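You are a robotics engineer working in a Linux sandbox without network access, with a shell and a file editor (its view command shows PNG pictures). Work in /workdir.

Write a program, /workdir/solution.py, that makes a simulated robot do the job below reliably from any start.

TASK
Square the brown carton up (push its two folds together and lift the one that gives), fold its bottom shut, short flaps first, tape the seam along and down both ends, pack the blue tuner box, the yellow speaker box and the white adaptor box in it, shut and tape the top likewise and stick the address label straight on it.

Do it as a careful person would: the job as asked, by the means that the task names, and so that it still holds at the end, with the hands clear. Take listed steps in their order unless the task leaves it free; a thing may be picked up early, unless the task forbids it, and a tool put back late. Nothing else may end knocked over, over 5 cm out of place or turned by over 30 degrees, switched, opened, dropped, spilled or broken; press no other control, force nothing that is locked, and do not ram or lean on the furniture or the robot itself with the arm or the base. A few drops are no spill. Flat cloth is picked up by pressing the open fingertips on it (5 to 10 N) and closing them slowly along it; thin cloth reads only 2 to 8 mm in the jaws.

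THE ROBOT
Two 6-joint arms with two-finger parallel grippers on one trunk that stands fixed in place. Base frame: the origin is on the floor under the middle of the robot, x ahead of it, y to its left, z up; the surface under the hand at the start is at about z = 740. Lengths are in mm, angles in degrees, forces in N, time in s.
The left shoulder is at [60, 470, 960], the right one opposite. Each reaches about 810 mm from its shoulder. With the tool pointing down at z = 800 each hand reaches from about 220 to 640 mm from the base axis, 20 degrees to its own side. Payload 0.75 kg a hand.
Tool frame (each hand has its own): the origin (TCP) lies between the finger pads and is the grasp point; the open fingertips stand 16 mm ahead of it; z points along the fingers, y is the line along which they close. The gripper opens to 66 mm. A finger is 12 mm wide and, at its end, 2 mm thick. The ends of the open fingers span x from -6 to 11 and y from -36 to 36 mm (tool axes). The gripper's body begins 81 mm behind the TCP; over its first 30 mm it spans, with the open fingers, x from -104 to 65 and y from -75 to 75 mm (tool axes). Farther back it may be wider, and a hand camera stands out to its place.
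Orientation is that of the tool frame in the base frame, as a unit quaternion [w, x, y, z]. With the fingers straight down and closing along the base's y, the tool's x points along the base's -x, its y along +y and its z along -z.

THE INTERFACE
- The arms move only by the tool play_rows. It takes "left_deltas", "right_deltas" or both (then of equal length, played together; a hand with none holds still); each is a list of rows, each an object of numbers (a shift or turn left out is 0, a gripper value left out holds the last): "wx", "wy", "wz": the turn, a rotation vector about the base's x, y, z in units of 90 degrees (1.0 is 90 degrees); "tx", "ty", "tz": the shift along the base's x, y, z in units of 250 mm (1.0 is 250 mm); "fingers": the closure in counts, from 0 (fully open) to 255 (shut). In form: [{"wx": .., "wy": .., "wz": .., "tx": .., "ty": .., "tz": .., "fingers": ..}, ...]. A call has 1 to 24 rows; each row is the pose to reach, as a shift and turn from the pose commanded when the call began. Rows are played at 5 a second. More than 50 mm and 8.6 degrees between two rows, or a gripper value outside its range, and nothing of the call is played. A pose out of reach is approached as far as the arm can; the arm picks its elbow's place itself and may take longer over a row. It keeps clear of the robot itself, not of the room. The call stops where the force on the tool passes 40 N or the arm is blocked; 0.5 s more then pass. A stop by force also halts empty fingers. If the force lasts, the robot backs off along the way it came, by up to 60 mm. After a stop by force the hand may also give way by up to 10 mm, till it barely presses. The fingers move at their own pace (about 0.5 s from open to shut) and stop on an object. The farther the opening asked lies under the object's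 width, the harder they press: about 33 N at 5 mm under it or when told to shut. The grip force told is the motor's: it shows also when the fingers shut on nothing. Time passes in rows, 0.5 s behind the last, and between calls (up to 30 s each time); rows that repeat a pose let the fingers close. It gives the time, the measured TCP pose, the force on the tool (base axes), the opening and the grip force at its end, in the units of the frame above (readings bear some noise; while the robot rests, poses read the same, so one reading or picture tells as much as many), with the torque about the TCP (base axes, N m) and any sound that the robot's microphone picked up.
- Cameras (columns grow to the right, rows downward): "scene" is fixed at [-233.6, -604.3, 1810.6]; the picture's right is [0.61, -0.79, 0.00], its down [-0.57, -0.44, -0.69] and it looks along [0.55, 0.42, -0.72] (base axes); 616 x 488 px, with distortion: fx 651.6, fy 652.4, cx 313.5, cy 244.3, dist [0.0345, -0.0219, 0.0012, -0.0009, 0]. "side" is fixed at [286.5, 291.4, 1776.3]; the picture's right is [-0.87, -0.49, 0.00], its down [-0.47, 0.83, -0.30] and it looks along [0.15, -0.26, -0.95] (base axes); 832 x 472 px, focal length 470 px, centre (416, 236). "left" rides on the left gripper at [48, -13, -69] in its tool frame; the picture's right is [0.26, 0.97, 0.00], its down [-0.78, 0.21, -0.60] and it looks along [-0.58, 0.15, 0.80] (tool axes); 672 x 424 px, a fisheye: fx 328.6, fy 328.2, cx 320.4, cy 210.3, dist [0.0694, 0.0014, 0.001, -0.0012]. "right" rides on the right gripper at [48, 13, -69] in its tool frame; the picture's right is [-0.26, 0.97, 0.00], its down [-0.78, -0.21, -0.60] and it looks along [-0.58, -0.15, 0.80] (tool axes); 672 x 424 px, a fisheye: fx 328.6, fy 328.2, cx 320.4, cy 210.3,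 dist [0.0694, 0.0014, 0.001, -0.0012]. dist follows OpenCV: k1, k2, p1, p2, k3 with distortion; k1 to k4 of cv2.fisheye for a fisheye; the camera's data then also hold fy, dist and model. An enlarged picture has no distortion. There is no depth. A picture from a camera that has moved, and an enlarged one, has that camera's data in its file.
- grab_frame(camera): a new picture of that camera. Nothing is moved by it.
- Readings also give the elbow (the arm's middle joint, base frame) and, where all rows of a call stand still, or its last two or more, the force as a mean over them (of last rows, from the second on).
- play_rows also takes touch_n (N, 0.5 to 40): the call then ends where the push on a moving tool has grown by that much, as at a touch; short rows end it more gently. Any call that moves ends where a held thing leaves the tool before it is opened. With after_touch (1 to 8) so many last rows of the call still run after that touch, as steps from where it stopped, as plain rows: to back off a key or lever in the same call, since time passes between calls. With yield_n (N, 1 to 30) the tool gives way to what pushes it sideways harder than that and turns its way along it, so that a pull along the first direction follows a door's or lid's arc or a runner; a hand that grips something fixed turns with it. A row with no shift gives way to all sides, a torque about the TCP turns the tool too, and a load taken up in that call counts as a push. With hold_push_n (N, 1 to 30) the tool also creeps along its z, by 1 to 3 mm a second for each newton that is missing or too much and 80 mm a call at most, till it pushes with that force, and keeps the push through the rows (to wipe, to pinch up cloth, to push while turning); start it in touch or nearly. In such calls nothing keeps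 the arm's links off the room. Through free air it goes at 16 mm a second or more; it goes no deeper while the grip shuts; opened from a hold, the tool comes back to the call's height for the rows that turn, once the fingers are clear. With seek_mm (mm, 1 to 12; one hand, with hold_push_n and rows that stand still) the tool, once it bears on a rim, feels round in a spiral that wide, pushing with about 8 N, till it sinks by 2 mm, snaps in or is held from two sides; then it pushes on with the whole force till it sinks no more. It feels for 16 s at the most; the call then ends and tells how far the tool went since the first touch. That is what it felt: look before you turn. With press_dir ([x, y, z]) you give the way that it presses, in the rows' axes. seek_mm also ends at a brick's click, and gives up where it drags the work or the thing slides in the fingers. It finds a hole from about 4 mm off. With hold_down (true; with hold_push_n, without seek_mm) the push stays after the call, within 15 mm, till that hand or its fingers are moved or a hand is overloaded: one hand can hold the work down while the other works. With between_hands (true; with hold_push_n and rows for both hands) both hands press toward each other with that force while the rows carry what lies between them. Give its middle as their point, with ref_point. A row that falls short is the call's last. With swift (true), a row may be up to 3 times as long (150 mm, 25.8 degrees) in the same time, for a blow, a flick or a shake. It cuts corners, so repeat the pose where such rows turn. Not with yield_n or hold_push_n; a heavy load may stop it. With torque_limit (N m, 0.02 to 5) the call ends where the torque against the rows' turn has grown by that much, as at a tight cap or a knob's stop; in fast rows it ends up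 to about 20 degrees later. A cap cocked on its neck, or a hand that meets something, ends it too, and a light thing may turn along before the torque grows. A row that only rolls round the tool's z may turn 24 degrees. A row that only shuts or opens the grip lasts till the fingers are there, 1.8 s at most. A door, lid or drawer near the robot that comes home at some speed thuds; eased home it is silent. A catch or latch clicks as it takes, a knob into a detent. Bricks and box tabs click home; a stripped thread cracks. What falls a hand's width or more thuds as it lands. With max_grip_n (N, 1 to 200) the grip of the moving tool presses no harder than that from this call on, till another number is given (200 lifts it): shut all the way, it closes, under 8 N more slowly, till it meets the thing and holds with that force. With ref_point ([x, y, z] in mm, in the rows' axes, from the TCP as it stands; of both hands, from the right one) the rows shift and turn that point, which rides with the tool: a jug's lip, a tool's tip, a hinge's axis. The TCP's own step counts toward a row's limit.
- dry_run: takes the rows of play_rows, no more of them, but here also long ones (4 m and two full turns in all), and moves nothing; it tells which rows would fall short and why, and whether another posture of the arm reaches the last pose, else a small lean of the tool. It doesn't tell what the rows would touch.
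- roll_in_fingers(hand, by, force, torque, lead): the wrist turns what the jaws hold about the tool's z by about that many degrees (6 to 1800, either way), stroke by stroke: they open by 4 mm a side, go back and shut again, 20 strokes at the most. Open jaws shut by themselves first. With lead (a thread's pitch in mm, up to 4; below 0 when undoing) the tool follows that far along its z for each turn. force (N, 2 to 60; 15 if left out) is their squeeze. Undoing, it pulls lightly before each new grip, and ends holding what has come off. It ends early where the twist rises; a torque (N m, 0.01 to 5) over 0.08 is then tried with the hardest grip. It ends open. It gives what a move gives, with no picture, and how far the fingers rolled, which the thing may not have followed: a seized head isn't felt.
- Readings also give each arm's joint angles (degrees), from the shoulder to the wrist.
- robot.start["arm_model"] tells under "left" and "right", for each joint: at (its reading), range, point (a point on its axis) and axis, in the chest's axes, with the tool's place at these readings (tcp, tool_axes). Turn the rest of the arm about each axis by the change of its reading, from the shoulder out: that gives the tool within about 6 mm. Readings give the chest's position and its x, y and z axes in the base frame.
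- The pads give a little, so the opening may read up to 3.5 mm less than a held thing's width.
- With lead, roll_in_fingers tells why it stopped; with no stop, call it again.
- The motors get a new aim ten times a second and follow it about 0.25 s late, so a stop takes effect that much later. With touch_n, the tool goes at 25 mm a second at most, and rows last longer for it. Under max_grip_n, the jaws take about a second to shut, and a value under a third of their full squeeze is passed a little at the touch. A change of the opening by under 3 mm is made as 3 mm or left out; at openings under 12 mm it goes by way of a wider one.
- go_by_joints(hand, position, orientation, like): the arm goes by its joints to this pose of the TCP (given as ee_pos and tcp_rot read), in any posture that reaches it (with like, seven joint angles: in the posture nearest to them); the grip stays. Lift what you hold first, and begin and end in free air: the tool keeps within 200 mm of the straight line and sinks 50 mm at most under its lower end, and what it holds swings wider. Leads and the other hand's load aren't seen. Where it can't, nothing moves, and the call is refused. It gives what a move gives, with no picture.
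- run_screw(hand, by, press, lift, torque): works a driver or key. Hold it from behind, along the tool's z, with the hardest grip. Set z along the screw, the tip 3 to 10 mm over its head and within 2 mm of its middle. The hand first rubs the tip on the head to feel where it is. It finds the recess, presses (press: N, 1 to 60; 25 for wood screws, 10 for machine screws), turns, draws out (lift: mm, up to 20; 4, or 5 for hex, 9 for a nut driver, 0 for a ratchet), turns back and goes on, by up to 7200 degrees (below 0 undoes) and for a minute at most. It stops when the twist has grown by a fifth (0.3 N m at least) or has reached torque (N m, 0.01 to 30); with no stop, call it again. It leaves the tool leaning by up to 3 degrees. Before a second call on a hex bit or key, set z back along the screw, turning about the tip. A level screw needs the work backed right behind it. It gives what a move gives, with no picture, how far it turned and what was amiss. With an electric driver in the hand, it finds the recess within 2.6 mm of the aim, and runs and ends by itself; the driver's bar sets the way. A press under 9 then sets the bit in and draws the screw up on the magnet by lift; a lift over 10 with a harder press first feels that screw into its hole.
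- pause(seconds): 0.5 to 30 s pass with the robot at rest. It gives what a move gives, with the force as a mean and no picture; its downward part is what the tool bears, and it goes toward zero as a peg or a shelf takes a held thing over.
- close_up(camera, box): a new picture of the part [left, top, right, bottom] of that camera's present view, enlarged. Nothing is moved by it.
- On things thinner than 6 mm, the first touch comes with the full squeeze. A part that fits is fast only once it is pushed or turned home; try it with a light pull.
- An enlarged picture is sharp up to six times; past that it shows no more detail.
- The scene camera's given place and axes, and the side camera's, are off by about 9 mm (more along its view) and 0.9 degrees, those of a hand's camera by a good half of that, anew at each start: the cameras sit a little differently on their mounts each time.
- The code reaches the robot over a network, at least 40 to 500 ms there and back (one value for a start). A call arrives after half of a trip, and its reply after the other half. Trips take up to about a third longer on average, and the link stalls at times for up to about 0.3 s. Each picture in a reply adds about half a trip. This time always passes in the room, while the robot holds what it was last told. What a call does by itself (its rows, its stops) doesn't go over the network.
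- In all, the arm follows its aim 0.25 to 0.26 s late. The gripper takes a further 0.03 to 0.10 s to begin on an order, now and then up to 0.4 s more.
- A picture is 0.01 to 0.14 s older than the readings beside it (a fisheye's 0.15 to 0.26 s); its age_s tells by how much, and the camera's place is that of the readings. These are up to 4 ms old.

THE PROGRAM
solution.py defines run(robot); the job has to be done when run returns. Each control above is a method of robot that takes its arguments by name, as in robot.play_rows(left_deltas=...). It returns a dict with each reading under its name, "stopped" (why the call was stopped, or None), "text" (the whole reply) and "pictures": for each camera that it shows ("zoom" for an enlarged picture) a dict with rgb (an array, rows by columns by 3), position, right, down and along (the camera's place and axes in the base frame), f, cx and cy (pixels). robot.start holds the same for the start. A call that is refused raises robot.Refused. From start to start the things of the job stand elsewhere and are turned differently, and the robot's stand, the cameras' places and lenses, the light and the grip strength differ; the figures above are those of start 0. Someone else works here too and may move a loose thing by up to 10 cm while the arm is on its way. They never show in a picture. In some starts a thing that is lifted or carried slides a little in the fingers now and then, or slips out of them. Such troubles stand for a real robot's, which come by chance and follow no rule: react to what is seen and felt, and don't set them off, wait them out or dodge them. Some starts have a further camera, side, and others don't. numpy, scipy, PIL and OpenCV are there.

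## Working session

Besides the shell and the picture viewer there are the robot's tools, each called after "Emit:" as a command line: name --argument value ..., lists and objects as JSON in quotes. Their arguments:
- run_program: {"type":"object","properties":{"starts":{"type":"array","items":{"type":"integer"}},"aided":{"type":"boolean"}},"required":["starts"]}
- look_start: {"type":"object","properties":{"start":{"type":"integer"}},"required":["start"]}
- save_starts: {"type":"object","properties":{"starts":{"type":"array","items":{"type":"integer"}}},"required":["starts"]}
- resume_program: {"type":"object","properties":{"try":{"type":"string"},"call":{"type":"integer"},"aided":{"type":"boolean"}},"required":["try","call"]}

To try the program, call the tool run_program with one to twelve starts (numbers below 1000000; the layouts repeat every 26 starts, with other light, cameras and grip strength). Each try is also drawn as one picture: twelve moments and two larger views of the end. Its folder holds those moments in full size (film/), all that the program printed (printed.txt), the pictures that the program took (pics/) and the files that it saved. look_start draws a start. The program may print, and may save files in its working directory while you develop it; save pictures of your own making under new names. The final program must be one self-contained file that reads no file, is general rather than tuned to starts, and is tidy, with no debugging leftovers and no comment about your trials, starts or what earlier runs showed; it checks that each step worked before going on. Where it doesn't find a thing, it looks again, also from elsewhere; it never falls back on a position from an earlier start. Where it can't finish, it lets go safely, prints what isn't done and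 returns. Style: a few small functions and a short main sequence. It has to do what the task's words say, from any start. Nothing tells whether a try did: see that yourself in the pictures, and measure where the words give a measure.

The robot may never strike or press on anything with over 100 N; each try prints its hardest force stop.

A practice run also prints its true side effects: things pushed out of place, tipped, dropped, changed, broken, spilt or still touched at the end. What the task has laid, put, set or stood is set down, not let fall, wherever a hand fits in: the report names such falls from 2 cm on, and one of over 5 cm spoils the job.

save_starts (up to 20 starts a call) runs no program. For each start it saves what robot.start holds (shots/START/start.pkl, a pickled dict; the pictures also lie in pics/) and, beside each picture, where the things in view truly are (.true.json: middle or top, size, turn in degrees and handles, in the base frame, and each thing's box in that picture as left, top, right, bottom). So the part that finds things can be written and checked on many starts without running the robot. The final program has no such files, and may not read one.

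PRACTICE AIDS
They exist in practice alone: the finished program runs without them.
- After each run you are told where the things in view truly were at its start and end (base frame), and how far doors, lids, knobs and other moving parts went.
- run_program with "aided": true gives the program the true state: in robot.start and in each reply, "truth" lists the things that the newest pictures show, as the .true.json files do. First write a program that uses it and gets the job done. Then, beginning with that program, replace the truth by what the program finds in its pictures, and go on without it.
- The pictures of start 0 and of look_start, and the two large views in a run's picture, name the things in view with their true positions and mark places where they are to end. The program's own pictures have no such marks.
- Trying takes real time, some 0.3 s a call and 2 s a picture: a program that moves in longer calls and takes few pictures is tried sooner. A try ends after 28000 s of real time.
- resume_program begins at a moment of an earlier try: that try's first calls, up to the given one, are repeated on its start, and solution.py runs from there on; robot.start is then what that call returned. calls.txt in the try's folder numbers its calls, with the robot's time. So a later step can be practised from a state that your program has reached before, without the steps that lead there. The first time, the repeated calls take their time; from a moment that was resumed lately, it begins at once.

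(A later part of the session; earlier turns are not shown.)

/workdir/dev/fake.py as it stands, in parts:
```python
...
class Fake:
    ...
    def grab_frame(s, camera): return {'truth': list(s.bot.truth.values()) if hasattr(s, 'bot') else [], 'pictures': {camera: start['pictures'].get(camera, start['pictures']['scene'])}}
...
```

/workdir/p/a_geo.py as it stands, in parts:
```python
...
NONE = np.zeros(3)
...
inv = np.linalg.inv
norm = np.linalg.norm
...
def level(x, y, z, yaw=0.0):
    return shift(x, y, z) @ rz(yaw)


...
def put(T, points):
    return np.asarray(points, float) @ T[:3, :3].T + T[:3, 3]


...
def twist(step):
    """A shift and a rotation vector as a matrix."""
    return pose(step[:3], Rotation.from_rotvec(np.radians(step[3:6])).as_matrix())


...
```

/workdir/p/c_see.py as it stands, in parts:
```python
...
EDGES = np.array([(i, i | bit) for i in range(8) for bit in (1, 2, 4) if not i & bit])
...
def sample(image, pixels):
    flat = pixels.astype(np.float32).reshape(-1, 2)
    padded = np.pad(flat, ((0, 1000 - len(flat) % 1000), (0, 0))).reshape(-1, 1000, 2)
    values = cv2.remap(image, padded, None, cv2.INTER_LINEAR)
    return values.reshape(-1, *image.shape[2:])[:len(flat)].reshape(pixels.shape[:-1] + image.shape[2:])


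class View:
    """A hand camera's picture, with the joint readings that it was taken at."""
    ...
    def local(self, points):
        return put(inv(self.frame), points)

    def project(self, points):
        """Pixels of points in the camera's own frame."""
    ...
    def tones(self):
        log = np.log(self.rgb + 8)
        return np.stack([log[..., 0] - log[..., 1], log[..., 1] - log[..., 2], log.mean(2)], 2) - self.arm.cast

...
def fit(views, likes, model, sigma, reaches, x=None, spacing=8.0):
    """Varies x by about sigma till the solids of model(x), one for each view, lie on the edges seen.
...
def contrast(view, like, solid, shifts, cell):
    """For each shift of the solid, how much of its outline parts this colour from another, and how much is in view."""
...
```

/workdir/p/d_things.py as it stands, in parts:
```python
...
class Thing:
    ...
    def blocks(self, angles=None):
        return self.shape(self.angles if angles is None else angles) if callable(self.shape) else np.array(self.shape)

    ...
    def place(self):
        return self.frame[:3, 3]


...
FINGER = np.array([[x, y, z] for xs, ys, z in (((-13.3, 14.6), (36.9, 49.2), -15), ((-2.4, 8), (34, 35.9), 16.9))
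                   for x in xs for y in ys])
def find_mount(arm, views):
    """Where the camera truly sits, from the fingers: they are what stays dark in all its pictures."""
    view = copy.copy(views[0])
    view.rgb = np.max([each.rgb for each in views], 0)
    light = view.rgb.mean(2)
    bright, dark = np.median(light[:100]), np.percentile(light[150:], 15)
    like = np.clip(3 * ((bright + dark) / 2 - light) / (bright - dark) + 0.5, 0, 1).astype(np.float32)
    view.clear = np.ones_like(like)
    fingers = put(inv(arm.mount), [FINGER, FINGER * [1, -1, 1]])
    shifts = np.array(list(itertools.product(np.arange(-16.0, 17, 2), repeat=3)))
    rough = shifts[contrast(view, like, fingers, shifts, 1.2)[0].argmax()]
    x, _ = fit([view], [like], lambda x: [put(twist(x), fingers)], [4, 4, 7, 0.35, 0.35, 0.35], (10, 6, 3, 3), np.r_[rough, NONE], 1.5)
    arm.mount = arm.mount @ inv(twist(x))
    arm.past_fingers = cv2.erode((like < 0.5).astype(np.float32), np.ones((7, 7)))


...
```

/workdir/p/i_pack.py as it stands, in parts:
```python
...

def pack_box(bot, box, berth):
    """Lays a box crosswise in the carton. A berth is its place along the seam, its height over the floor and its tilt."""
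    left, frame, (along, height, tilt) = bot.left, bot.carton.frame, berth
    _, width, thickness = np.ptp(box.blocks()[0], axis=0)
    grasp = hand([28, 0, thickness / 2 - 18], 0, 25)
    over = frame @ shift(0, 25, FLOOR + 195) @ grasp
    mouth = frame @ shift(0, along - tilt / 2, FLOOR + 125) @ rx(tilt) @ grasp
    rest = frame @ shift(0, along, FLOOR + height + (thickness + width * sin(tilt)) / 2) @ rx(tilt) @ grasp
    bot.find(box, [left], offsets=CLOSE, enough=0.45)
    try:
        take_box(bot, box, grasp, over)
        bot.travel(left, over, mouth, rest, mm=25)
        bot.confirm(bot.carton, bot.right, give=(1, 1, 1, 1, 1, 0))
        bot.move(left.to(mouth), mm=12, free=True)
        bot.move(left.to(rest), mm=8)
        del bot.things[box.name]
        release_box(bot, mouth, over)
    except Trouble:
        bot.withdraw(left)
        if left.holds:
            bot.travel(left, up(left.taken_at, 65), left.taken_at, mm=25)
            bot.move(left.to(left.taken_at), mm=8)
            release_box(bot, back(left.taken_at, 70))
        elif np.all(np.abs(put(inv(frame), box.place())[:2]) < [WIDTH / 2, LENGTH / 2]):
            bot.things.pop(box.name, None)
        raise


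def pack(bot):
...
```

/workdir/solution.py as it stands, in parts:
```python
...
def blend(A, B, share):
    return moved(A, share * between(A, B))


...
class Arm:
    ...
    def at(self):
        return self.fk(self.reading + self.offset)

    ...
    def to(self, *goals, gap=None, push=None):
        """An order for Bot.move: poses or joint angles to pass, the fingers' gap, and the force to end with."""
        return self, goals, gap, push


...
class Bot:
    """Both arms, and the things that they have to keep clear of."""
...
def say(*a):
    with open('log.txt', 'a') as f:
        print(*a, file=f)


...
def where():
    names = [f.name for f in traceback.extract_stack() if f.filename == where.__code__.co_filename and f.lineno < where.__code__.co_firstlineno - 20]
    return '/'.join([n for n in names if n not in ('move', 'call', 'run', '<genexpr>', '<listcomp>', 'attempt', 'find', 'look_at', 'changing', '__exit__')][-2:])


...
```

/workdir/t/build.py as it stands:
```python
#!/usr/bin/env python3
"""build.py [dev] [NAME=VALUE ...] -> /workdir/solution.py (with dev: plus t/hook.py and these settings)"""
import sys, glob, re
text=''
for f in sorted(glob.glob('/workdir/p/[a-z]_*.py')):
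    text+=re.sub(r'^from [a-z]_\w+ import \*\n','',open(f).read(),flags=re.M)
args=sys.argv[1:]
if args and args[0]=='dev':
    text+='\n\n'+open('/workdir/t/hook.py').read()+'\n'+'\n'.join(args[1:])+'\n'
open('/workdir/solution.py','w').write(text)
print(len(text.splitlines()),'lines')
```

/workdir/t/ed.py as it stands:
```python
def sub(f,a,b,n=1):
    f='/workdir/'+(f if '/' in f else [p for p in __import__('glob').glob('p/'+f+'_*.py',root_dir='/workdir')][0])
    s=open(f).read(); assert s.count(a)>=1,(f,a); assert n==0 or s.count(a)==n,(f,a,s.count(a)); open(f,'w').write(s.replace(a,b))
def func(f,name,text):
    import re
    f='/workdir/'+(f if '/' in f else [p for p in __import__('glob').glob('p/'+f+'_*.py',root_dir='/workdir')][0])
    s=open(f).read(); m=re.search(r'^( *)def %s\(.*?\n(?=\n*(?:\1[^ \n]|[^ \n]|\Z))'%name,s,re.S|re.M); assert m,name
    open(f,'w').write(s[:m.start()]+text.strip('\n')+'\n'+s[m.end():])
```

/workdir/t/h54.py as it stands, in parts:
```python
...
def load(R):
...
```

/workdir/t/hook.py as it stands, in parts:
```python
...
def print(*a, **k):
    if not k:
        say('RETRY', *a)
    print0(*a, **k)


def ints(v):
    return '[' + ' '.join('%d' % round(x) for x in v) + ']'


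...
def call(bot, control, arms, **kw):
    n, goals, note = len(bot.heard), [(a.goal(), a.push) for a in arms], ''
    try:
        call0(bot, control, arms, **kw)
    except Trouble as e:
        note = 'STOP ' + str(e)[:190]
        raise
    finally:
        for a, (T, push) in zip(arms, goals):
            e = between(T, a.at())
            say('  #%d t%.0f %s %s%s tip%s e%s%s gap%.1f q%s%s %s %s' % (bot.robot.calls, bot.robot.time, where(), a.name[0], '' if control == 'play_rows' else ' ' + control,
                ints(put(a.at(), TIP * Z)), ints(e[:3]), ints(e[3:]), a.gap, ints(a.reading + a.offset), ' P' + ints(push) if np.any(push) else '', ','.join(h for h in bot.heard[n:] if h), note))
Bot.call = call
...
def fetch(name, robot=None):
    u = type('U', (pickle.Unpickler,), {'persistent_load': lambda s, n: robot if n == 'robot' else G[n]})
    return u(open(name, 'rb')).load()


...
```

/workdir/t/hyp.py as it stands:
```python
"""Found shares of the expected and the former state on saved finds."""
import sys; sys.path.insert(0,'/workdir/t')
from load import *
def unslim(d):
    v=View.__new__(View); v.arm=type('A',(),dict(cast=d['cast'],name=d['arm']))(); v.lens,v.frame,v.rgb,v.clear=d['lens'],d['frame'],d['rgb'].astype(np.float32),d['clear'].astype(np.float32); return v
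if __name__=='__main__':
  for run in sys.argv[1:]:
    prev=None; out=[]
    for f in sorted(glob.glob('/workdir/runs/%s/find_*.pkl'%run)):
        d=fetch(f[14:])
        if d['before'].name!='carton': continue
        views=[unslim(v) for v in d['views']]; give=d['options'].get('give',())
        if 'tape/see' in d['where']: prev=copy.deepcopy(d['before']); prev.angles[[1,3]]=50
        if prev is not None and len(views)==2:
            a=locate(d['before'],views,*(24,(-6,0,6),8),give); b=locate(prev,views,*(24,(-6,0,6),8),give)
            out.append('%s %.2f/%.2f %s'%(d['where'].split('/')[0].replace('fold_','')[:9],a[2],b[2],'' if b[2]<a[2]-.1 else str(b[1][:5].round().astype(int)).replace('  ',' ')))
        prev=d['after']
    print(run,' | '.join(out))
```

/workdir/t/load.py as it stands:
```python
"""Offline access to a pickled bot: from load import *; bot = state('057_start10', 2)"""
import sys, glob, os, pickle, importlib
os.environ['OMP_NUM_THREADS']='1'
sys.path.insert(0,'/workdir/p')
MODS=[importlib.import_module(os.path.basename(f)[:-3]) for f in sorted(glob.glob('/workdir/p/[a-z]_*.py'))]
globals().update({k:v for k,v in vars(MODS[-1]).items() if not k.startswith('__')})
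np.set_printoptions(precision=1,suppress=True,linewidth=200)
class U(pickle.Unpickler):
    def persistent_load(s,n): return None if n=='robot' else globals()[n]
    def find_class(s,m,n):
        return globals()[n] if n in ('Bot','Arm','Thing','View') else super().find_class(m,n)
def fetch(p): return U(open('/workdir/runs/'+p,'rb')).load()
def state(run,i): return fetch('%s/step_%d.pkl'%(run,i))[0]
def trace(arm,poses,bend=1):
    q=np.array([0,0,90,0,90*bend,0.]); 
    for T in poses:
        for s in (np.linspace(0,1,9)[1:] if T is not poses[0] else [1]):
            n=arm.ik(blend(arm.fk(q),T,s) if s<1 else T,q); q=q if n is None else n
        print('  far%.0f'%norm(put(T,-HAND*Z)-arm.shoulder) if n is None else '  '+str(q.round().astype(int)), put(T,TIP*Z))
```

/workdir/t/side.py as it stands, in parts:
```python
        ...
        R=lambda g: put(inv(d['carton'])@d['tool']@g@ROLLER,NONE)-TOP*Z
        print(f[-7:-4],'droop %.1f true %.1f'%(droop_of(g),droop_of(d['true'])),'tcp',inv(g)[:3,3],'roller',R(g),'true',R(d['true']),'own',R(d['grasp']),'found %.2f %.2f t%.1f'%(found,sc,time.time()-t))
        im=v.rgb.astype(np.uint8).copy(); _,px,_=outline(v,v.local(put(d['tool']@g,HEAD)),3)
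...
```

```bash
cd /workdir && grep -l "== 11" runs/0[67]*/log.txt | wc -l; for f in runs/06[5-9]*/log.txt runs/07*/log.txt; do echo -n "$(echo $f | cut -c6-16) "; grep "take_box/grip" $f | sed 's/.*gap//' | awk 'NR%2==0{printf "%s ",$1}'; grep -c "pack.*STOP" $f; done | awk 'NF>2' | paste - - | column -t | cut -c1-150; cat t/pv.py | head -20; python3 t/pv.py 073_start44/342 073_start44/424 073_start44/344
```

```text
23
"""pv.py RUN/CALL[l|r] ...: the views saved with those finds, with the fitted outline -> /tmp/m.png"""
import sys; sys.path.insert(0,'/workdir/t')
from hyp import *
ims=[]
for a in sys.argv[1:]:
    run,n=a.split('/'); d=fetch('%s/find_%03d.pkl'%(run,int(n.rstrip('lr'))))
    for s in d['views']:
        if n[-1] in 'lr' and s['arm'][0]!=n[-1]: continue
        v=unslim(s); im=s['rgb'].copy()
        for p in outline(v,v.local(d['after'].solid()),5)[1]: cv2.circle(im,p.astype(int).tolist(),1,(255,0,255),-1)
        ims.append(im)
while len(ims)%2: ims.append(ims[0]*0)
im=np.vstack([np.hstack(ims[i:i+2]) for i in range(0,len(ims),2)])
cv2.imwrite('/tmp/m.png',cv2.resize(im,None,fx=.85,fy=.85,interpolation=cv2.INTER_AREA)[...,::-1])bash: column: command not found
```

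```bash
cd /workdir && for f in runs/06[5-9]*/log.txt runs/07*/log.txt; do echo -n "$(echo $f | cut -c6-16 | sed 's/_start/:/') "; grep "take_box/grip" $f | sed 's/.*gap//' | awk 'NR%2==0{printf "%s ",$1}'; grep -c "pack.*STOP" $f; done | awk 'NF>2' | paste - - - | cut -c1-170
```

```text
068:27 48.8 40.8 53.1 0	068:28 48.8 48.8 48.8 2	068:30 48.8 41.0 0.0 0.0 0.0 0.0 0
068:32 51.6 40.9 52.9 0	070:30 48.4 40.6 56.2 0	071:26 48.4 40.5 52.7 0
071:28 48.4 40.6 52.6 0	071:31 48.0 40.3 52.5 0	071:43 48.1 40.3 52.6 0
071:45 48.2 40.6 52.6 0	072:28 48.4 40.6 52.6 0	072:34 52.1 40.3 52.7 0
072:35 50.0 0.0 40.6 52.9 0	072:36 48.4 40.6 52.8 0	072:43 48.2 40.3 52.6 0
072:45 48.4 40.6 52.6 0	073:27 48.6 40.5 53.0 0	073:29 47.8 47.8 47.8 47.7 40.2 52.5 3
073:30 48.4 40.6 56.6 0	073:32 49.9 40.5 52.6 0	073:33 47.9 47.9 40.2 52.5 1
073:37 48.2 48.2 40.2 56.0 1	073:38 48.4 0.0 34.4 52.7 0	073:41 48.5 40.5 52.7 0
073:44 0.0 48.5 0	073:54 48.1 40.3 52.5 0	
```

View /tmp/m.png

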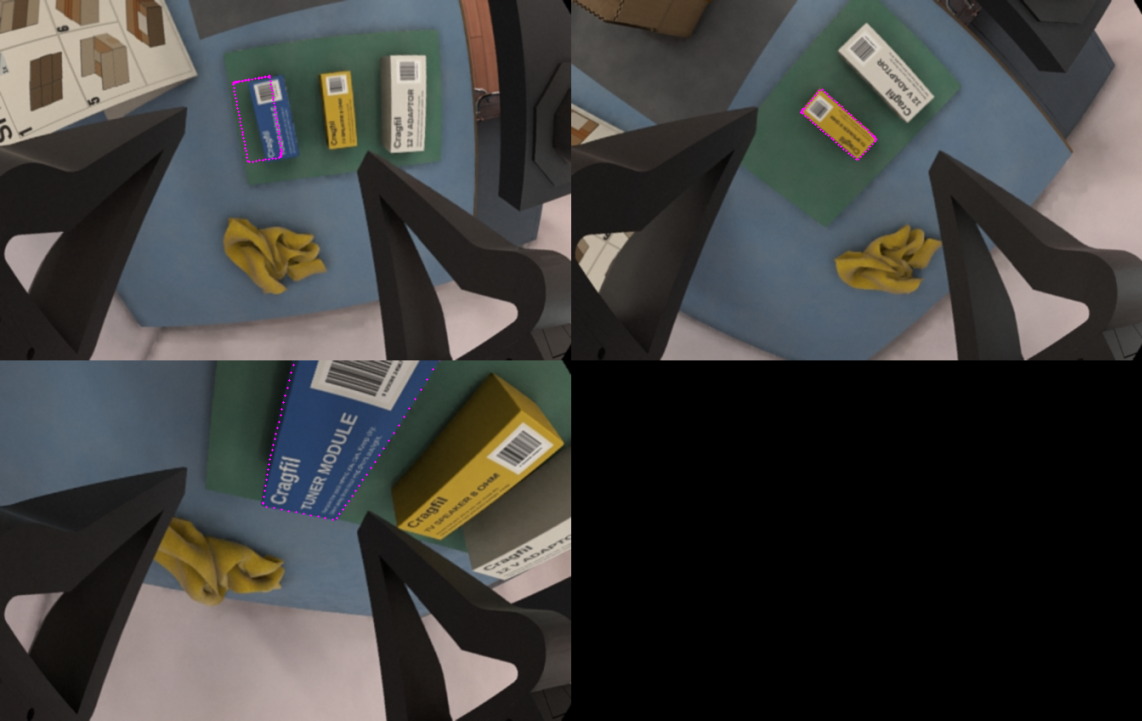

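```bash
cd /workdir && cat > /tmp/tones.py <<'E'
import sys; sys.path.insert(0,'/workdir/t')
from hyp import *
import glob
np.set_printoptions(precision=2,suppress=True)
for run in sorted(glob.glob('/workdir/runs/07[1-3]*')):
    out={}
    for f in sorted(glob.glob(run+'/find_*.pkl')):
        n=int(f[-7:-4])
        if not 300<n<430: continue
        d=fetch(f[len('/workdir/runs/'):])
        t=d['after']
        if 'box' not in t.name or 'pack_box' not in d['where'] or t.name in out: continue
        tr=d['truth'].get(t.name); v=unslim(d['views'][0])
        if not tr: continue
        s=np.ptp(t.blocks()[0],axis=0)
        F=t.frame if norm(tr['centre']-t.place())<20 else level(*tr['centre'],tr['yaw'])
        P=put(F,[(x*s[0],y*s[1],s[2]/2) for x in np.linspace(-.35,.35,12) for y in np.linspace(-.3,.3,6)])
        T=sample(v.tones(),v.project(v.local(P)))
        T=T[np.argsort(T[:,2])]
        out[t.name]=np.median(T[:36] if 'blue' in t.name else T[20:60],0); cast=v.arm.cast
    if out: print(run[-11:],cast,*out.values())
E
python3 /tmp/tones.py
```

```text
071_start26 [ 0.02  0.02 -0.09] [-0.42 -0.47  4.73] [0.19 1.08 4.99] [0.03 0.03 5.42]
071_start28 [-0.02 -0.01  0.09] [-0.42 -0.46  4.66] [0.17 1.06 4.91] [0.01 0.01 5.46]
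071_start31 [0.02 0.04 0.04] [-0.38 -0.44  4.72] [0.19 1.01 4.94] [0.03 0.03 5.29]
071_start43 [-0.    0.06 -0.08] [-0.39 -0.46  4.69] [0.2  1.05 4.78] [0.03 0.03 5.32]
072_start28 [-0.02 -0.01  0.09] [-0.42 -0.46  4.66] [0.17 1.07 4.91] [0.01 0.01 5.41]
072_start34 [ 0.07  0.04 -0.15] [-0.4  -0.46  4.77] [0.18 1.03 5.09] [0.01 0.03 5.43]
072_start35 [-0.    0.01  0.01] [-0.41 -0.46  4.65] [0.18 1.05 5.01] [ 0.   -0.    5.56]
072_start36 [-0.03 -0.01  0.03] [-0.41 -0.46  4.65] [0.19 1.03 4.97] [0.03 0.02 5.48]
072_start43 [-0.    0.06 -0.09] [-0.39 -0.47  4.65] [0.19 1.04 4.84] [0.03 0.02 5.35]
072_start45 [-0.06 -0.01 -0.05] [-0.41 -0.46  4.65] [0.19 1.03 4.96] [0.06 0.01 5.62]
073_start27 [-0.04 -0.05 -0.18] [-0.41 -0.46  4.64] [0.19 1.01 5.01] [0.02 0.04 5.57]
073_start29 [-0.01 -0.   -0.29] [-0.45 -0.46  4.64] [0.17 1.11 4.83] [0.01 0.01 5.46]
073_start30 [ 0.02  0.01 -0.03] [-0.4  -0.45  4.79] [0.2  1.04 4.98] [0.02 0.03 5.55]
073_start32 [0.04 0.05 0.04] [-0.38 -0.43  4.63] [0.21 1.1  4.81] [0.02 0.04 5.43]
073_start33 [ 0.01 -0.   -0.08] [-0.4  -0.46  4.7 ] [0.18 1.02 5.03] [0.01 0.02 5.47]
073_start37 [0.05 0.06 0.09] [-0.4  -0.46  4.73] [0.19 1.06 4.87] [-0.04 -0.03  5.47]
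073_start38 [0.02 0.02 0.06] [-0.4  -0.45  4.51] [0.19 1.05 4.95] [-0.    0.04  5.47]
073_start41 [-0.03 -0.    0.04] [-0.39 -0.44  4.68] [0.2  1.02 4.96] [0.03 0.04 5.41]
073_start44 [ 0.04  0.05 -0.31] [-0.38 -0.43  4.72] [0.17 1.   4.99]
073_start54 [ 0.01 -0.05 -0.1 ] [-0.41 -0.46  4.59] [0.19 1.03 4.9 ] [0.02 0.04 5.51]
```

```bash
cd /workdir && cat > /tmp/mask.py <<'E'
import sys; sys.path.insert(0,'/workdir/t')
from hyp import *
import glob
ims=[]
for run in sorted(glob.glob('/workdir/runs/07[23]*')):
    bot,_=fetch(run[len('/workdir/runs/'):]+'/step_1.pkl')
    for a in bot.arms:
        im=cv2.resize((a.past_fingers*255).astype(np.uint8),(150,95),interpolation=cv2.INTER_AREA); im=np.pad(im,2,constant_values=128)
        cv2.putText(im,run[-2:]+a.name[0],(4,14),0,.45,90,1); ims.append(im)
while len(ims)%8: ims.append(ims[0]*0)
cv2.imwrite('/tmp/m.png',np.vstack([np.hstack(ims[i:i+8]) for i in range(0,len(ims),8)]))
E
python3 /tmp/mask.py; ls runs/073_start44/pics | head -16 | tr '\n' ' '; ls -d runs/*/pics | wc -l
```

```text
000_left.json 000_left.png 000_right.json 000_right.png 000_scene.json 000_scene.png 000_side.json 000_side.png 002_left.json 002_left.png 003_right.json 003_right.png 007_left.json 007_left.png 008_right.json 008_right.png 123
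```

View /tmp/m.png

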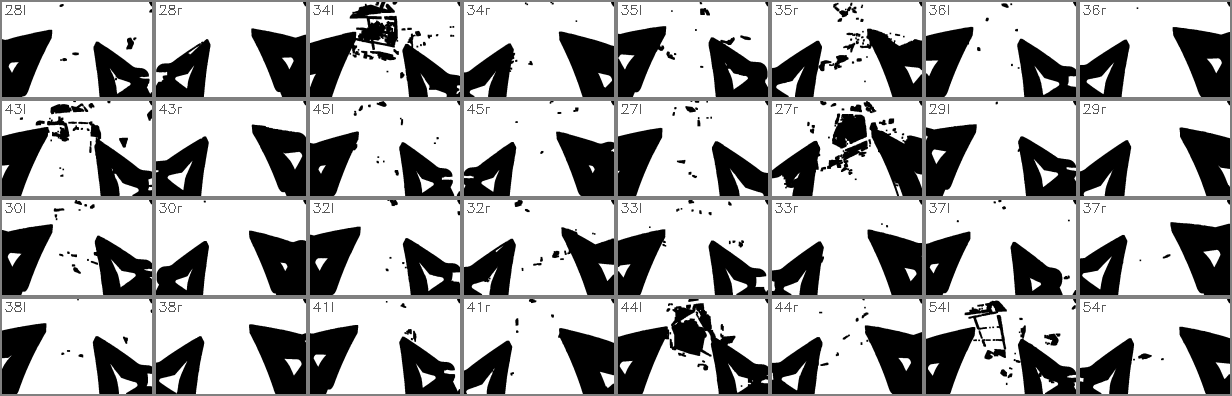

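```bash
cd /workdir && cat > /tmp/mask2.py <<'E'
import sys; sys.path.insert(0,'/workdir/t')
from hyp import *
import glob, json, pickle
D={}
for run in sorted(glob.glob('/workdir/runs/07[23]*')):
    bot,_=fetch(run[len('/workdir/runs/'):]+'/step_1.pkl')
    for a in bot.arms:
        fs=[f for f in sorted(glob.glob(run+'/pics/*_%s.png'%a.name))][1:7]
        ims=[cv2.GaussianBlur(cv2.imread(f)[...,::-1].astype(np.float32),(0,0),.7) for f in fs]
        j=json.load(open(fs[0][:-3]+'json'))
        D[run[-2:]+a.name[0]]=dict(rgb=np.max(ims,0),mount=a.mount,given=a.given_mount,lens=j,mask=a.past_fingers,name=a.name)
pickle.dump(D,open('/tmp/D.pkl','wb'))
print(j.keys())
for k,d in D.items():
    L=d['rgb'].max(2); m=d['mask']<.5; m[:110]=0; m[:,240:450]=0; m=cv2.erode(m.astype(np.uint8),np.ones((11,11)))>0
    print(k,'bright %.0f dark %.0f | finger p50 %.0f p90 %.0f p99 %.0f | mid p1 %.0f p10 %.0f'%(np.median(L[:100]),np.percentile(L[150:],15),*np.percentile(L[m],[50,90,99]),*np.percentile(L[20:300,260:400],[1,10])),end='\n' if k[-1]=='r' else '   ')
E
python3 /tmp/mask2.py
```

```text
dict_keys(['position', 'right', 'down', 'along', 'f', 'cx', 'cy', 'fy', 'dist', 'model', 'age_s'])
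28l bright 242 dark 55 | finger p50 60 p90 85 p99 138 | mid p1 172 p10 191   28r bright 223 dark 71 | finger p50 74 p90 113 p99 137 | mid p1 191 p10 210
34l bright 234 dark 64 | finger p50 67 p90 81 p99 147 | mid p1 153 p10 168   34r bright 182 dark 57 | finger p50 59 p90 69 p99 90 | mid p1 146 p10 156
35l bright 245 dark 60 | finger p50 64 p90 100 p99 140 | mid p1 157 p10 187   35r bright 182 dark 83 | finger p50 88 p90 105 p99 133 | mid p1 136 p10 154
36l bright 225 dark 59 | finger p50 62 p90 91 p99 107 | mid p1 177 p10 186   36r bright 190 dark 54 | finger p50 57 p90 84 p99 109 | mid p1 166 p10 178
43l bright 227 dark 61 | finger p50 64 p90 89 p99 126 | mid p1 152 p10 168   43r bright 219 dark 64 | finger p50 72 p90 110 p99 137 | mid p1 166 p10 208
45l bright 216 dark 54 | finger p50 58 p90 86 p99 124 | mid p1 158 p10 171   45r bright 215 dark 75 | finger p50 85 p90 122 p99 135 | mid p1 174 p10 197
27l bright 190 dark 52 | finger p50 53 p90 75 p99 107 | mid p1 125 p10 146   27r bright 225 dark 127 | finger p50 130 p90 162 p99 179 | mid p1 170 p10 186
29l bright 151 dark 33 | finger p50 36 p90 58 p99 78 | mid p1 128 p10 138   29r bright 173 dark 56 | finger p50 58 p90 82 p99 104 | mid p1 151 p10 160
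30l bright 252 dark 58 | finger p50 62 p90 85 p99 121 | mid p1 166 p10 190   30r bright 207 dark 58 | finger p50 63 p90 104 p99 125 | mid p1 158 p10 177
32l bright 242 dark 59 | finger p50 62 p90 84 p99 110 | mid p1 170 p10 198   32r bright 200 dark 85 | finger p50 88 p90 120 p99 134 | mid p1 169 p10 186
33l bright 198 dark 68 | finger p50 70 p90 106 p99 123 | mid p1 160 p10 166   33r bright 215 dark 73 | finger p50 78 p90 111 p99 118 | mid p1 177 p10 196
37l bright 242 dark 62 | finger p50 63 p90 93 p99 124 | mid p1 74 p10 194   37r bright 204 dark 65 | finger p50 71 p90 94 p99 126 | mid p1 148 p10 181
38l bright 229 dark 65 | finger p50 69 p90 100 p99 127 | mid p1 162 p10 190   38r bright 229 dark 77 | finger p50 81 p90 127 p99 138 | mid p1 181 p10 207
41l bright 230 dark 58 | finger p50 62 p90 93 p99 123 | mid p1 180 p10 199   41r bright 154 dark 56 | finger p50 57 p90 70 p99 89 | mid p1 127 p10 139
44l bright 204 dark 47 | finger p50 52 p90 72 p99 139 | mid p1 133 p10 141   44r bright 169 dark 54 | finger p50 60 p90 81 p99 91 | mid p1 125 p10 140
54l bright 228 dark 59 | finger p50 62 p90 81 p99 132 | mid p1 149 p10 165   54r bright 196 dark 59 | finger p50 63 p90 80 p99 98 | mid p1 135 p10 170
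```

```bash
cd /workdir && cat > /tmp/mask3.py <<'E'
import sys; sys.path.insert(0,'/workdir/t')
from hyp import *
import pickle
np.set_printoptions(precision=1,suppress=True)
D=pickle.load(open('/tmp/D.pkl','rb'))
def est(d,new):
    view=View.__new__(View); view.lens={k:d['lens'][k] for k in ('f','fy','cx','cy','dist')}; view.rgb=d['rgb']
    if new:
        light=view.rgb.max(2); bright,dark=np.percentile(light[:100],15),np.percentile(light[150:],15)
    else:
        light=view.rgb.mean(2); bright,dark=np.median(light[:100]),np.percentile(light[150:],15)
    like = np.clip(3 * ((bright + dark) / 2 - light) / (bright - dark) + 0.5, 0, 1).astype(np.float32)
    view.clear=np.ones_like(like)
    fingers = put(inv(d['given']), [FINGER, FINGER * [1, -1, 1]])
    shifts = np.array(list(itertools.product(np.arange(-16.0, 17, 2), repeat=3)))
    rough = shifts[contrast(view, like, fingers, shifts, 1.2)[0].argmax()]
    x, f = fit([view], [like], lambda x: [put(twist(x), fingers)], [4, 4, 7, 0.35, 0.35, 0.35], (10, 6, 3, 3), np.r_[rough, NONE], 1.5)
    return x,f,view,like
ims=[]
for k,d in D.items():
    a,fa,_,_=est(d,0); b,fb,view,like=est(d,1)
    if np.abs(a-b)[:3].max()>.8 or fb<.8: print(k,(b-a)[:3],'%.2f %.2f'%(fa,fb))
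    if k in ('44l','27r','34l','37l','28r','29r'):
        im=d['rgb'].astype(np.uint8).copy(); F=np.array([[x, y, z] for xs, ys, z in (((-30, 24), (37, 85), -58), ((-2.4, 8), (34, 35.9), 16.9)) for x in xs for y in ys])
        for s in (1,-1):
            S=put(twist(b)@inv(d['given']),F*[1,s,1]); P=np.linspace(S[EDGES[:,0]],S[EDGES[:,1]],20).reshape(-1,3)
            cv2.polylines(im,[cv2.convexHull(view.project(P).astype(np.int32))],True,(255,0,255),2)
        im[(like>.5)&(np.indices(like.shape).sum(0)%8==0)]=0,255,0
        ims.append(cv2.resize(im,None,fx=.6,fy=.6,interpolation=cv2.INTER_AREA))
cv2.imwrite('/tmp/m.png',np.vstack([np.hstack(ims[i:i+3]) for i in range(0,len(ims),3)])[...,::-1])
E
python3 /tmp/mask3.py
```

```text
28l [ 0.  0. -0.] 0.67 0.67
28r [-0.  0. -0.] 0.59 0.59
34l [-0. -0.  0.] 0.67 0.67
34r [-0. -0.  0.] 0.67 0.67
35l [-0.  0. -0.] 0.67 0.67
35r [-0.1 -0.1  0. ] 0.67 0.60
36l [-0. -0.  0.] 0.67 0.67
36r [-0.  0. -0.] 0.67 0.67
43l [ 0.  0. -0.] 0.67 0.67
43r [0.  0.1 0. ] 0.66 0.65
45l [ 0. -0.  0.] 0.67 0.67
45r [-0. -0. -0.] 0.65 0.64
27l [-0. -0. -0.] 0.67 0.67
27r [-0.1 -0.  -0. ] 0.54 0.52
29l [-0. -0.  0.] 0.67 0.67
29r [-0. -0.  0.] 0.66 0.65
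30l [ 0. -0.  0.] 0.67 0.67
30r [-0.  0. -0.] 0.67 0.67
32l [ 0.  0. -0.] 0.67 0.67
32r [ 0.  0. -0.] 0.54 0.54
33l [ 0. -0.  0.] 0.67 0.67
33r [-0.  0. -0.] 0.66 0.66
37l [0. 0. 0.] 0.67 0.67
37r [-0.  0.  0.] 0.65 0.65
38l [-0.  0.  0.] 0.67 0.67
38r [-0. -0.  0.] 0.64 0.64
41l [ 0. -0. -0.] 0.67 0.67
41r [-0. -0.  0.] 0.67 0.67
44l [-0.  0.  0.] 0.67 0.67
44r [ 0.  0. -0.] 0.67 0.67
54l [-0. -0.  0.] 0.67 0.67
54r [-0.  0. -0.] 0.67 0.67
```

View /tmp/m.png

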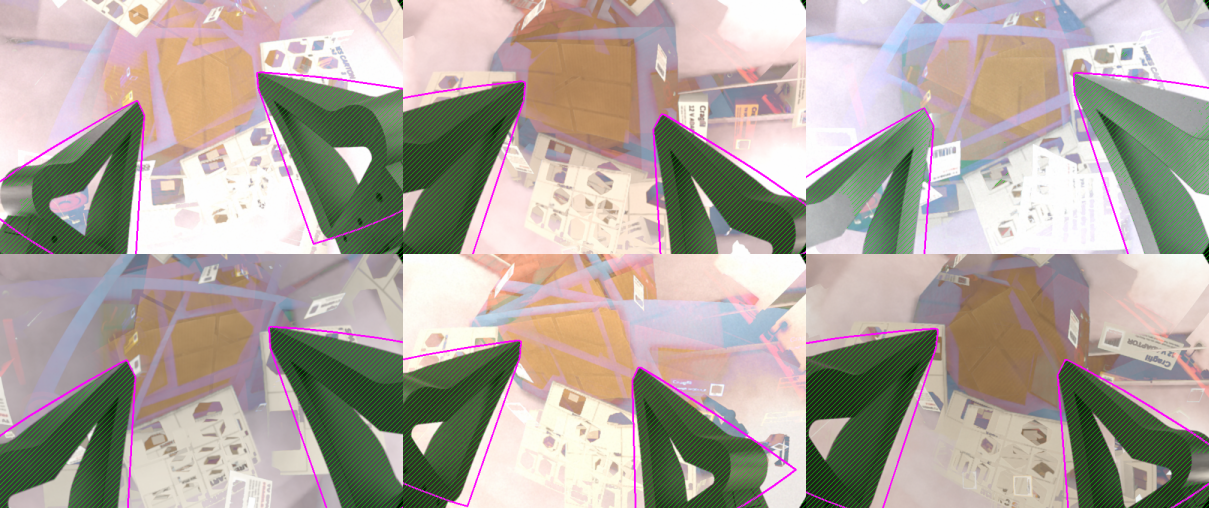

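```bash
cd /workdir && cat > /tmp/e.py <<'E'
import sys; sys.path.insert(0,'/workdir/t')
from ed import *
sub('d',"""    light = view.rgb.mean(2)
    bright, dark = np.median(light[:100]), np.percentile(light[150:], 15)""","""    light = view.rgb.max(2)
    bright, dark = np.percentile(light[:100], 15), np.percentile(light[150:], 15)""")
E
python3 /tmp/e.py; grep -E "take_box|pack_box" runs/068_start28/log.txt | grep -v FIND | cut -c1-120 | head -14; grep -n "BOX_GRIP =" p_bak_*/i_pack.py; cat runs/073_start29/steps.txt | cut -c1-8 | tr '\n' ' '; grep -h "grip_force" runs/073_start29/calls.txt | head -2; sed -n 337,339p runs/073_start29/calls.txt | cut -c1-250
```

```text
  #330 t788 pack_box/travel l tip[519 376 962] e[-2 0 0][0 0 0] gap65.9 q[11 26 70 1 89 -4]  
  #332 t794 take_box/travel l tip[585 401 836] e[2 2 1][0 0 0] gap65.9 q[17 47 60 -24 81 112]  
  #334 t795 pack_box/take_box l tip[584 400 806] e[0 0 1][0 0 0] gap65.9 q[17 49 62 -25 77 114]  
  #335 t797 pack_box/take_box l tip[583 400 769] e[0 0 -1][0 0 0] gap65.9 q[17 53 63 -25 74 115]  
  #336 t799 take_box/grip l tip[582 401 766] e[-2 2 -4][0 0 0] gap48.8 q[17 53 62 -25 74 115]  
  #337 t801 take_box/grip l tip[581 401 766] e[-2 2 -4][0 1 0] gap48.8 q[17 53 62 -25 74 115]  
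  #338 t804 pack/pack_box l tip[585 399 833] e[1 0 -2][0 0 0] gap18.3 q[17 47 60 -24 81 112]  STOP stopped in row 7 (lef
  #339 t805 pack_box/withdraw l tip[587 400 836] e[2 1 3][0 0 0] gap0.0 q[17 47 60 -25 81 112]  
  #340 t806 pack_box/withdraw l tip[589 389 868] e[4 0 13][0 -2 0] gap0.0 q[18 45 57 -24 84 111]  
  #341 t808 pack_box/withdraw l tip[590 387 918] e[4 -1 13][0 -1 0] gap0.0 q[18 44 50 -24 92 108]  
  #342 t810 pack_box/withdraw l tip[589 388 973] e[4 -1 17][0 -2 0] gap0.0 q[18 43 41 -25 101 104]  
  #348 t822 pack_box/travel l tip[527 375 964] e[2 1 2][0 0 0] gap65.5 q[11 27 67 1 89 -3]  
  #350 t827 take_box/travel l tip[582 410 836] e[-1 -1 1][0 0 0] gap65.5 q[16 46 62 -24 80 111]  
  #352 t829 pack_box/take_box l tip[582 411 805] e[-1 0 -1][0 0 0] gap65.5 q[16 49 63 -25 77 113]  
p_bak_0745/i_pack.py:8:BOX_GRIP = 24
p_bak_0945/i_pack.py:8:BOX_GRIP = 24
1 22 12. 2 54 27. 3 71 35. 4 107 54 5 132 65 6 160 79 7 251 12 8 265 12 9 288 13 10 313 1 11 441 2 12 466 2 13 502 2 14 590 2 15 624 2 337 807.8 s play_rows
338 809.4 s play_rows
339 811.9 s play_rows
```

```bash
cd /workdir && python3 t/build.py dev TRIES=2 COUNT=1 SAVE=False && cat >> solution.py <<'E'
move0 = Bot.move
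def move(bot, *orders, **k):
    if where().endswith('take_box') and bot.left.holds and 'mm' in k:
        off, lifted = orders[0][1]
        for s in (0, .2, .4, .6, .8, 1):
            move0(bot, bot.left.to(blend(off, lifted, s)), mm=8)
            r = bot.robot.grab_frame(camera='left'); t = bot.robot.truth.get(bot.left.holds.name)
            say('LIFT', s, t and (put(inv(bot.left.at()), t['centre']), t['tilt']), r.get('left_grip_force'), bot.left.gap)
        return
    return move0(bot, *orders, **k)
Bot.move = move
E
```

```text
1947 lines
```

Emit:
resume_program --try "073_start29" --call 313 --aided true

```text
start 29: the program ran to its end; ended at 854 s after 56 calls; force stops 0; side effects: none; picture: runs/074_start29/film.png
truly, at the start (base frame, mm): brown carton middle [452.0, 1.0, 743.0], turned -78.0 degrees; blue tuner box middle [570.0, 303.0, 768.0], turned -82.0 degrees; brown carton inside top [409.0, -7.0, 830.0], turned -78.0 degrees; yellow speaker box middle [475.0, 296.0, 766.0], turned -86.0 degrees; white adaptor box middle [376.0, 289.0, 772.0], turned -89.0 degrees; address label middle [545.0, -349.0, 823.0], turned -93.0 degrees; brown carton front bottom flap middle [360.0, -18.0, 743.0], turned to -0.1 degrees (shut 90.0, open 0.0); brown carton left bottom flap middle [357.0, 17.0, 750.0], turned to 0.1 degrees (shut 90.0, open 0.0); brown carton back bottom flap middle [395.0, -184.0, 754.0], turned to -0.0 degrees (shut 90.0, open 0.0); brown carton left wall middle [445.0, 36.0, 749.0], turned to 2.0 degrees (shut 90.0, open 0.0); brown carton right bottom flap middle [406.0, -218.0, 748.0], turned to 0.4 degrees (shut 90.0, open 0.0); brown carton back wall middle [487.0, -165.0, 754.0], turned to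 178.0 degrees (shut 90.0, open 0.0); brown carton right wall middle [494.0, -200.0, 747.0], turned to 2.0 degrees (shut 90.0, open 0.0); brown carton front top flap middle [544.0, 20.0, 743.0], turned to 0.2 degrees (shut 90.0, open 0.0); brown carton left top flap middle [533.0, 54.0, 749.0], turned to 0.1 degrees (shut 90.0, open 0.0); brown carton back top flap middle [579.0, -146.0, 753.0], turned to 0.0 degrees (shut 90.0, open 0.0)
truly, at the end (base frame, mm): brown carton middle [473.0, 0.0, 792.0], turned -89.0 degrees; blue tuner box middle [577.0, 284.0, 768.0], turned -84.0 degrees; brown carton inside top [386.0, -1.0, 748.0], turned -89.0 degrees; yellow speaker box middle [475.0, 296.0, 766.0], turned -86.0 degrees; white adaptor box middle [376.0, 289.0, 772.0], turned -89.0 degrees; address label middle [545.0, -349.0, 823.0], turned -93.0 degrees; order board middle [465.0, 296.0, 744.0], turned -86.0 degrees; brown carton right top flap middle [388.0, -126.0, 882.0], turned to 0.7 degrees (shut 90.0, open 0.0); brown carton left top flap middle [384.0, 118.0, 882.0], turned to -0.3 degrees (shut 90.0, open 0.0); brown carton back top flap middle [299.0, -9.0, 886.0], turned to -0.2 degrees (shut 90.0, open 0.0); brown carton left wall middle [384.0, 117.0, 792.0], turned to 87.8 degrees (shut 90.0, open 0.0); brown carton front top flap middle [473.0, 0.0, 886.0], turned to 0.5 degrees (shut 90.0, open 0.0); yellow cloth middle [670.0, 534.0, 760.0], its own corners [[577.0, 603.0, 741.0], [612.0, 502.0, 741.0], [733.0, 439.0, 741.0], [663.0, 620.0, 758.0]], 22% lying open; brown carton right wall middle [388.0, -126.0, 792.0], turned to 87.8 degrees (shut 90.0, open 0.0); brown carton left bottom flap middle [387.0, 74.0, 746.0], turned to 90.5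 degrees (shut 90.0, open 0.0); brown carton back wall middle [300.0, -9.0, 792.0], turned to 92.2 degrees (shut 90.0, open 0.0)
truly, parts that move: brown carton front bottom flap turns from 90 (shut) to 0 (open) degrees: -0.1 at the start, -2.5 to 90.4 on the way, 90.2 at the end; brown carton left bottom flap turns from 90 (shut) to 0 (open) degrees: 0.1 at the start, 0.1 to 164.8 on the way, 90.5 at the end; brown carton back bottom flap turns from 90 (shut) to 0 (open) degrees: -0 at the start, -8.8 to 90.4 on the way, 90.3 at the end; brown carton left wall turns from 90 (shut) to 0 (open) degrees: 2 at the start, 2 to 135 on the way, 87.8 at the end; brown carton right bottom flap turns from 90 (shut) to 0 (open) degrees: 0.4 at the start, 0.4 to 166.5 on the way, 92 at the end; brown carton back wall turns from 90 (shut) to 0 (open) degrees: 178 at the start, 45 to 178 on the way, 92.2 at the end; brown carton right wall turns from 90 (shut) to 0 (open) degrees: 2 at the start, 2 to 135 on the way, 87.8 at the end; brown carton front top flap turns from 90 (shut) to 0 (open) degrees: 0.2 at the start, 0.1 to 1.9 on the way, 0.5 at the end
pack again: stopped in row 2 (left hand): the held thing left the tool; the commanded pose is now the measured one
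failed in pack Trouble('stopped in row 1 (left hand): the held thing left the tool; the commanded pose is now the m
```

```bash
cd /workdir && grep -E "LIFT|RETRY|STOP|FAILED" runs/074*/log.txt | cut -c1-130
```

```text
LIFT 0 (array([ 36.2, -12.8,   1.4]), 1) None 47.8
  #341 t813 pack_box/take_box l tip[589 265 793] e[3 -1 8][0 -1 0] gap0.0 q[12 47 69 28 58 -85]  STOP stopped in row 2 (left hand)
RETRY pack again: stopped in row 2 (left hand): the held thing left the tool; the commanded pose is now the measured one
LIFT 0 (array([ 36.1, -13.6,   1.5]), 1) None 47.8
LIFT 0.2 (array([ 35.6, -12.7,   1.3]), 1) None 47.8
LIFT 0.4 (array([ 42.5, -13.4,  38.5]), 0) None 38.4
  #364 t847 pack_box/take_box l tip[592 257 808] e[3 -2 -3][0 -1 0] gap0.0 q[13 47 67 27 60 -84]  STOP stopped in row 1 (left hand
FAILED 10 pack Trouble('stopped in row 1 (left hand): the held thing left the tool; the commanded pose is now the measured one') a
RETRY failed in pack Trouble('stopped in row 1 (left hand): the held thing left the tool; the commanded pose is now the m
```

```bash
cd /workdir && echo "BOX_GRIP = 45" >> solution.py
```

```text
(no output)
```

Emit:
resume_program --try "073_start29" --call 313 --aided true

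```text
start 29: the program ran to its end; ended at 967 s after 110 calls; force stops 0; side effects: none; picture: runs/075_start29/film.png
truly, at the start (base frame, mm): brown carton middle [452.0, 1.0, 743.0], turned -78.0 degrees; blue tuner box middle [570.0, 303.0, 768.0], turned -82.0 degrees; brown carton inside top [409.0, -7.0, 830.0], turned -78.0 degrees; yellow speaker box middle [475.0, 296.0, 766.0], turned -86.0 degrees; white adaptor box middle [376.0, 289.0, 772.0], turned -89.0 degrees; address label middle [545.0, -349.0, 823.0], turned -93.0 degrees; brown carton front bottom flap middle [360.0, -18.0, 743.0], turned to -0.1 degrees (shut 90.0, open 0.0); brown carton left bottom flap middle [357.0, 17.0, 750.0], turned to 0.1 degrees (shut 90.0, open 0.0); brown carton back bottom flap middle [395.0, -184.0, 754.0], turned to -0.0 degrees (shut 90.0, open 0.0); brown carton left wall middle [445.0, 36.0, 749.0], turned to 2.0 degrees (shut 90.0, open 0.0); brown carton right bottom flap middle [406.0, -218.0, 748.0], turned to 0.4 degrees (shut 90.0, open 0.0); brown carton back wall middle [487.0, -165.0, 754.0], turned to 178.0 degrees (shut 90.0, open 0.0); brown carton right wall middle [494.0, -200.0, 747.0], turned to 2.0 degrees (shut 90.0, open 0.0); brown carton front top flap middle [544.0, 20.0, 743.0], turned to 0.2 degrees (shut 90.0, open 0.0); brown carton left top flap middle [533.0, 54.0, 749.0], turned to 0.1 degrees (shut 90.0, open 0.0); brown carton back top flap middle [579.0, -146.0, 753.0], turned to 0.0 degrees (shut 90.0, open 0.0)
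truly, at the end (base frame, mm): brown carton middle [473.0, -1.0, 792.0], turned -89.0 degrees; blue tuner box middle [387.0, 53.0, 767.0], turned -1.0 degrees; brown carton inside top [387.0, -2.0, 748.0], turned -89.0 degrees; yellow speaker box middle [387.0, 65.0, 805.0], turned -1.0 degrees; white adaptor box middle [387.0, -11.0, 770.0], turned 1.0 degrees; address label middle [545.0, -349.0, 823.0], turned -93.0 degrees; brown carton left top flap middle [385.0, 117.0, 882.0], turned to -0.3 degrees (shut 90.0, open 0.0); brown carton right top flap middle [388.0, -126.0, 882.0], turned to 0.7 degrees (shut 90.0, open 0.0); brown carton back top flap middle [300.0, -9.0, 886.0], turned to -0.2 degrees (shut 90.0, open 0.0); brown carton front top flap middle [473.0, -1.0, 886.0], turned to 0.5 degrees (shut 90.0, open 0.0); brown carton left wall middle [385.0, 117.0, 792.0], turned to 87.8 degrees (shut 90.0, open 0.0); brown carton right wall middle [388.0, -127.0, 792.0], turned to 87.8 degrees (shut 90.0, open 0.0); brown carton back wall middle [300.0, -9.0, 792.0], turned to 92.2 degrees (shut 90.0, open 0.0); brown carton left bottom flap middle [387.0, 74.0, 746.0], turned to 90.0 degrees (shut 90.0, open 0.0); brown carton right bottom flap middle [386.0, -83.0, 746.0], turned to 90.0 degrees (shut 90.0, open 0.0); brown carton back bottom flap middle [343.0, -8.0, 742.0], turned to 90.3 degrees (shut 90.0, open 0.0)
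truly, parts that move: brown carton front bottom flap turns from 90 (shut) to 0 (open) degrees: -0.1 at the start, -0.1 to 90.2 on the way, 90.2 at the end; brown carton left bottom flap turns from 90 (shut) to 0 (open) degrees: 0.1 at the start, 0.1 to 90.6 on the way, 90 at the end; brown carton back bottom flap turns from 90 (shut) to 0 (open) degrees: -0 at the start, -0 to 90.3 on the way, 90.3 at the end; brown carton left wall turns from 90 (shut) to 0 (open) degrees: 2 at the start, 2 to 87.8 on the way, 87.8 at the end; brown carton right bottom flap turns from 90 (shut) to 0 (open) degrees: 0.4 at the start, 0.4 to 92.4 on the way, 90 at the end; brown carton back wall turns from 90 (shut) to 0 (open) degrees: 178 at the start, 92.2 to 178 on the way, 92.2 at the end; brown carton right wall turns from 90 (shut) to 0 (open) degrees: 2 at the start, 2 to 87.8 on the way, 87.8 at the end; brown carton front top flap turns from 90 (shut) to 0 (open) degrees: 0.2 at the start, 0.2 to 0.5 on the way, 0.5 at the end
```

```bash
cd /workdir && grep -E "LIFT|RETRY|STOP|FAILED" runs/075*/log.txt | cut -c1-130
```

```text
LIFT 0 (array([ 34.6, -12.5,   0.6]), 1) None 47.8
LIFT 0.2 (array([ 35. , -12.9,   1.4]), 1) None 47.8
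LIFT 0.4 (array([ 34.8, -12.6,   1.5]), 1) None 47.8
LIFT 0.6 (array([ 35.2, -13.2,   1.4]), 0) None 47.8
LIFT 0.8 (array([ 35.1, -13.3,   1.8]), 0) None 47.8
LIFT 1 (array([ 34.4, -13.5,   1.8]), 0) None 47.8
LIFT 0 (array([ 32.8, -14. ,   0.6]), 0) None 40.2
LIFT 0.2 (array([ 33.1, -14.1,   0.9]), 0) None 40.2
LIFT 0.4 (array([ 32.5, -12.8,   0.7]), 0) None 40.2
LIFT 0.6 (array([ 33. , -13.7,   0.7]), 0) None 40.2
LIFT 0.8 (array([ 32.1, -13.2,   1.2]), 1) None 40.2
LIFT 1 (array([ 32.3, -13.8,   1.3]), 1) None 40.2
LIFT 0 (array([ 34.7, -13.8,   7.3]), 0) None 52.4
LIFT 0.2 (array([ 34.3, -13.8,   7.1]), 0) None 52.4
LIFT 0.4 (array([ 34.6, -14.4,   7.4]), 0) None 52.4
LIFT 0.6 (array([ 34.1, -14.1,   8.4]), 0) None 52.4
LIFT 0.8 (array([ 34.7, -13.5,   8.2]), 0) None 52.4
LIFT 1 (array([ 34.1, -13.9,   8.7]), 0) None 52.4
```

```bash
cd /workdir && python3 - <<'E'
import sys; sys.path.insert(0,'/workdir/t')
from ed import *
sub('t/hook.py',"gap%.1f q%s%s","gap%.1f/%.0f q%s%s")
sub('t/hook.py',"a.gap, ints(","a.gap, getattr(bot.robot, 'reply', {}).get(a.name + '_grip_force', 0), ints(")
E
python3 t/build.py dev TRIES=2 COUNT=1 SAVE=False BOX_GRIP=32; grep -h "^10 " runs/073_start33/steps.txt runs/073_start37/steps.txt | cut -c1-8
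```

```text
1948 lines
10 314 1
10 316 1
```

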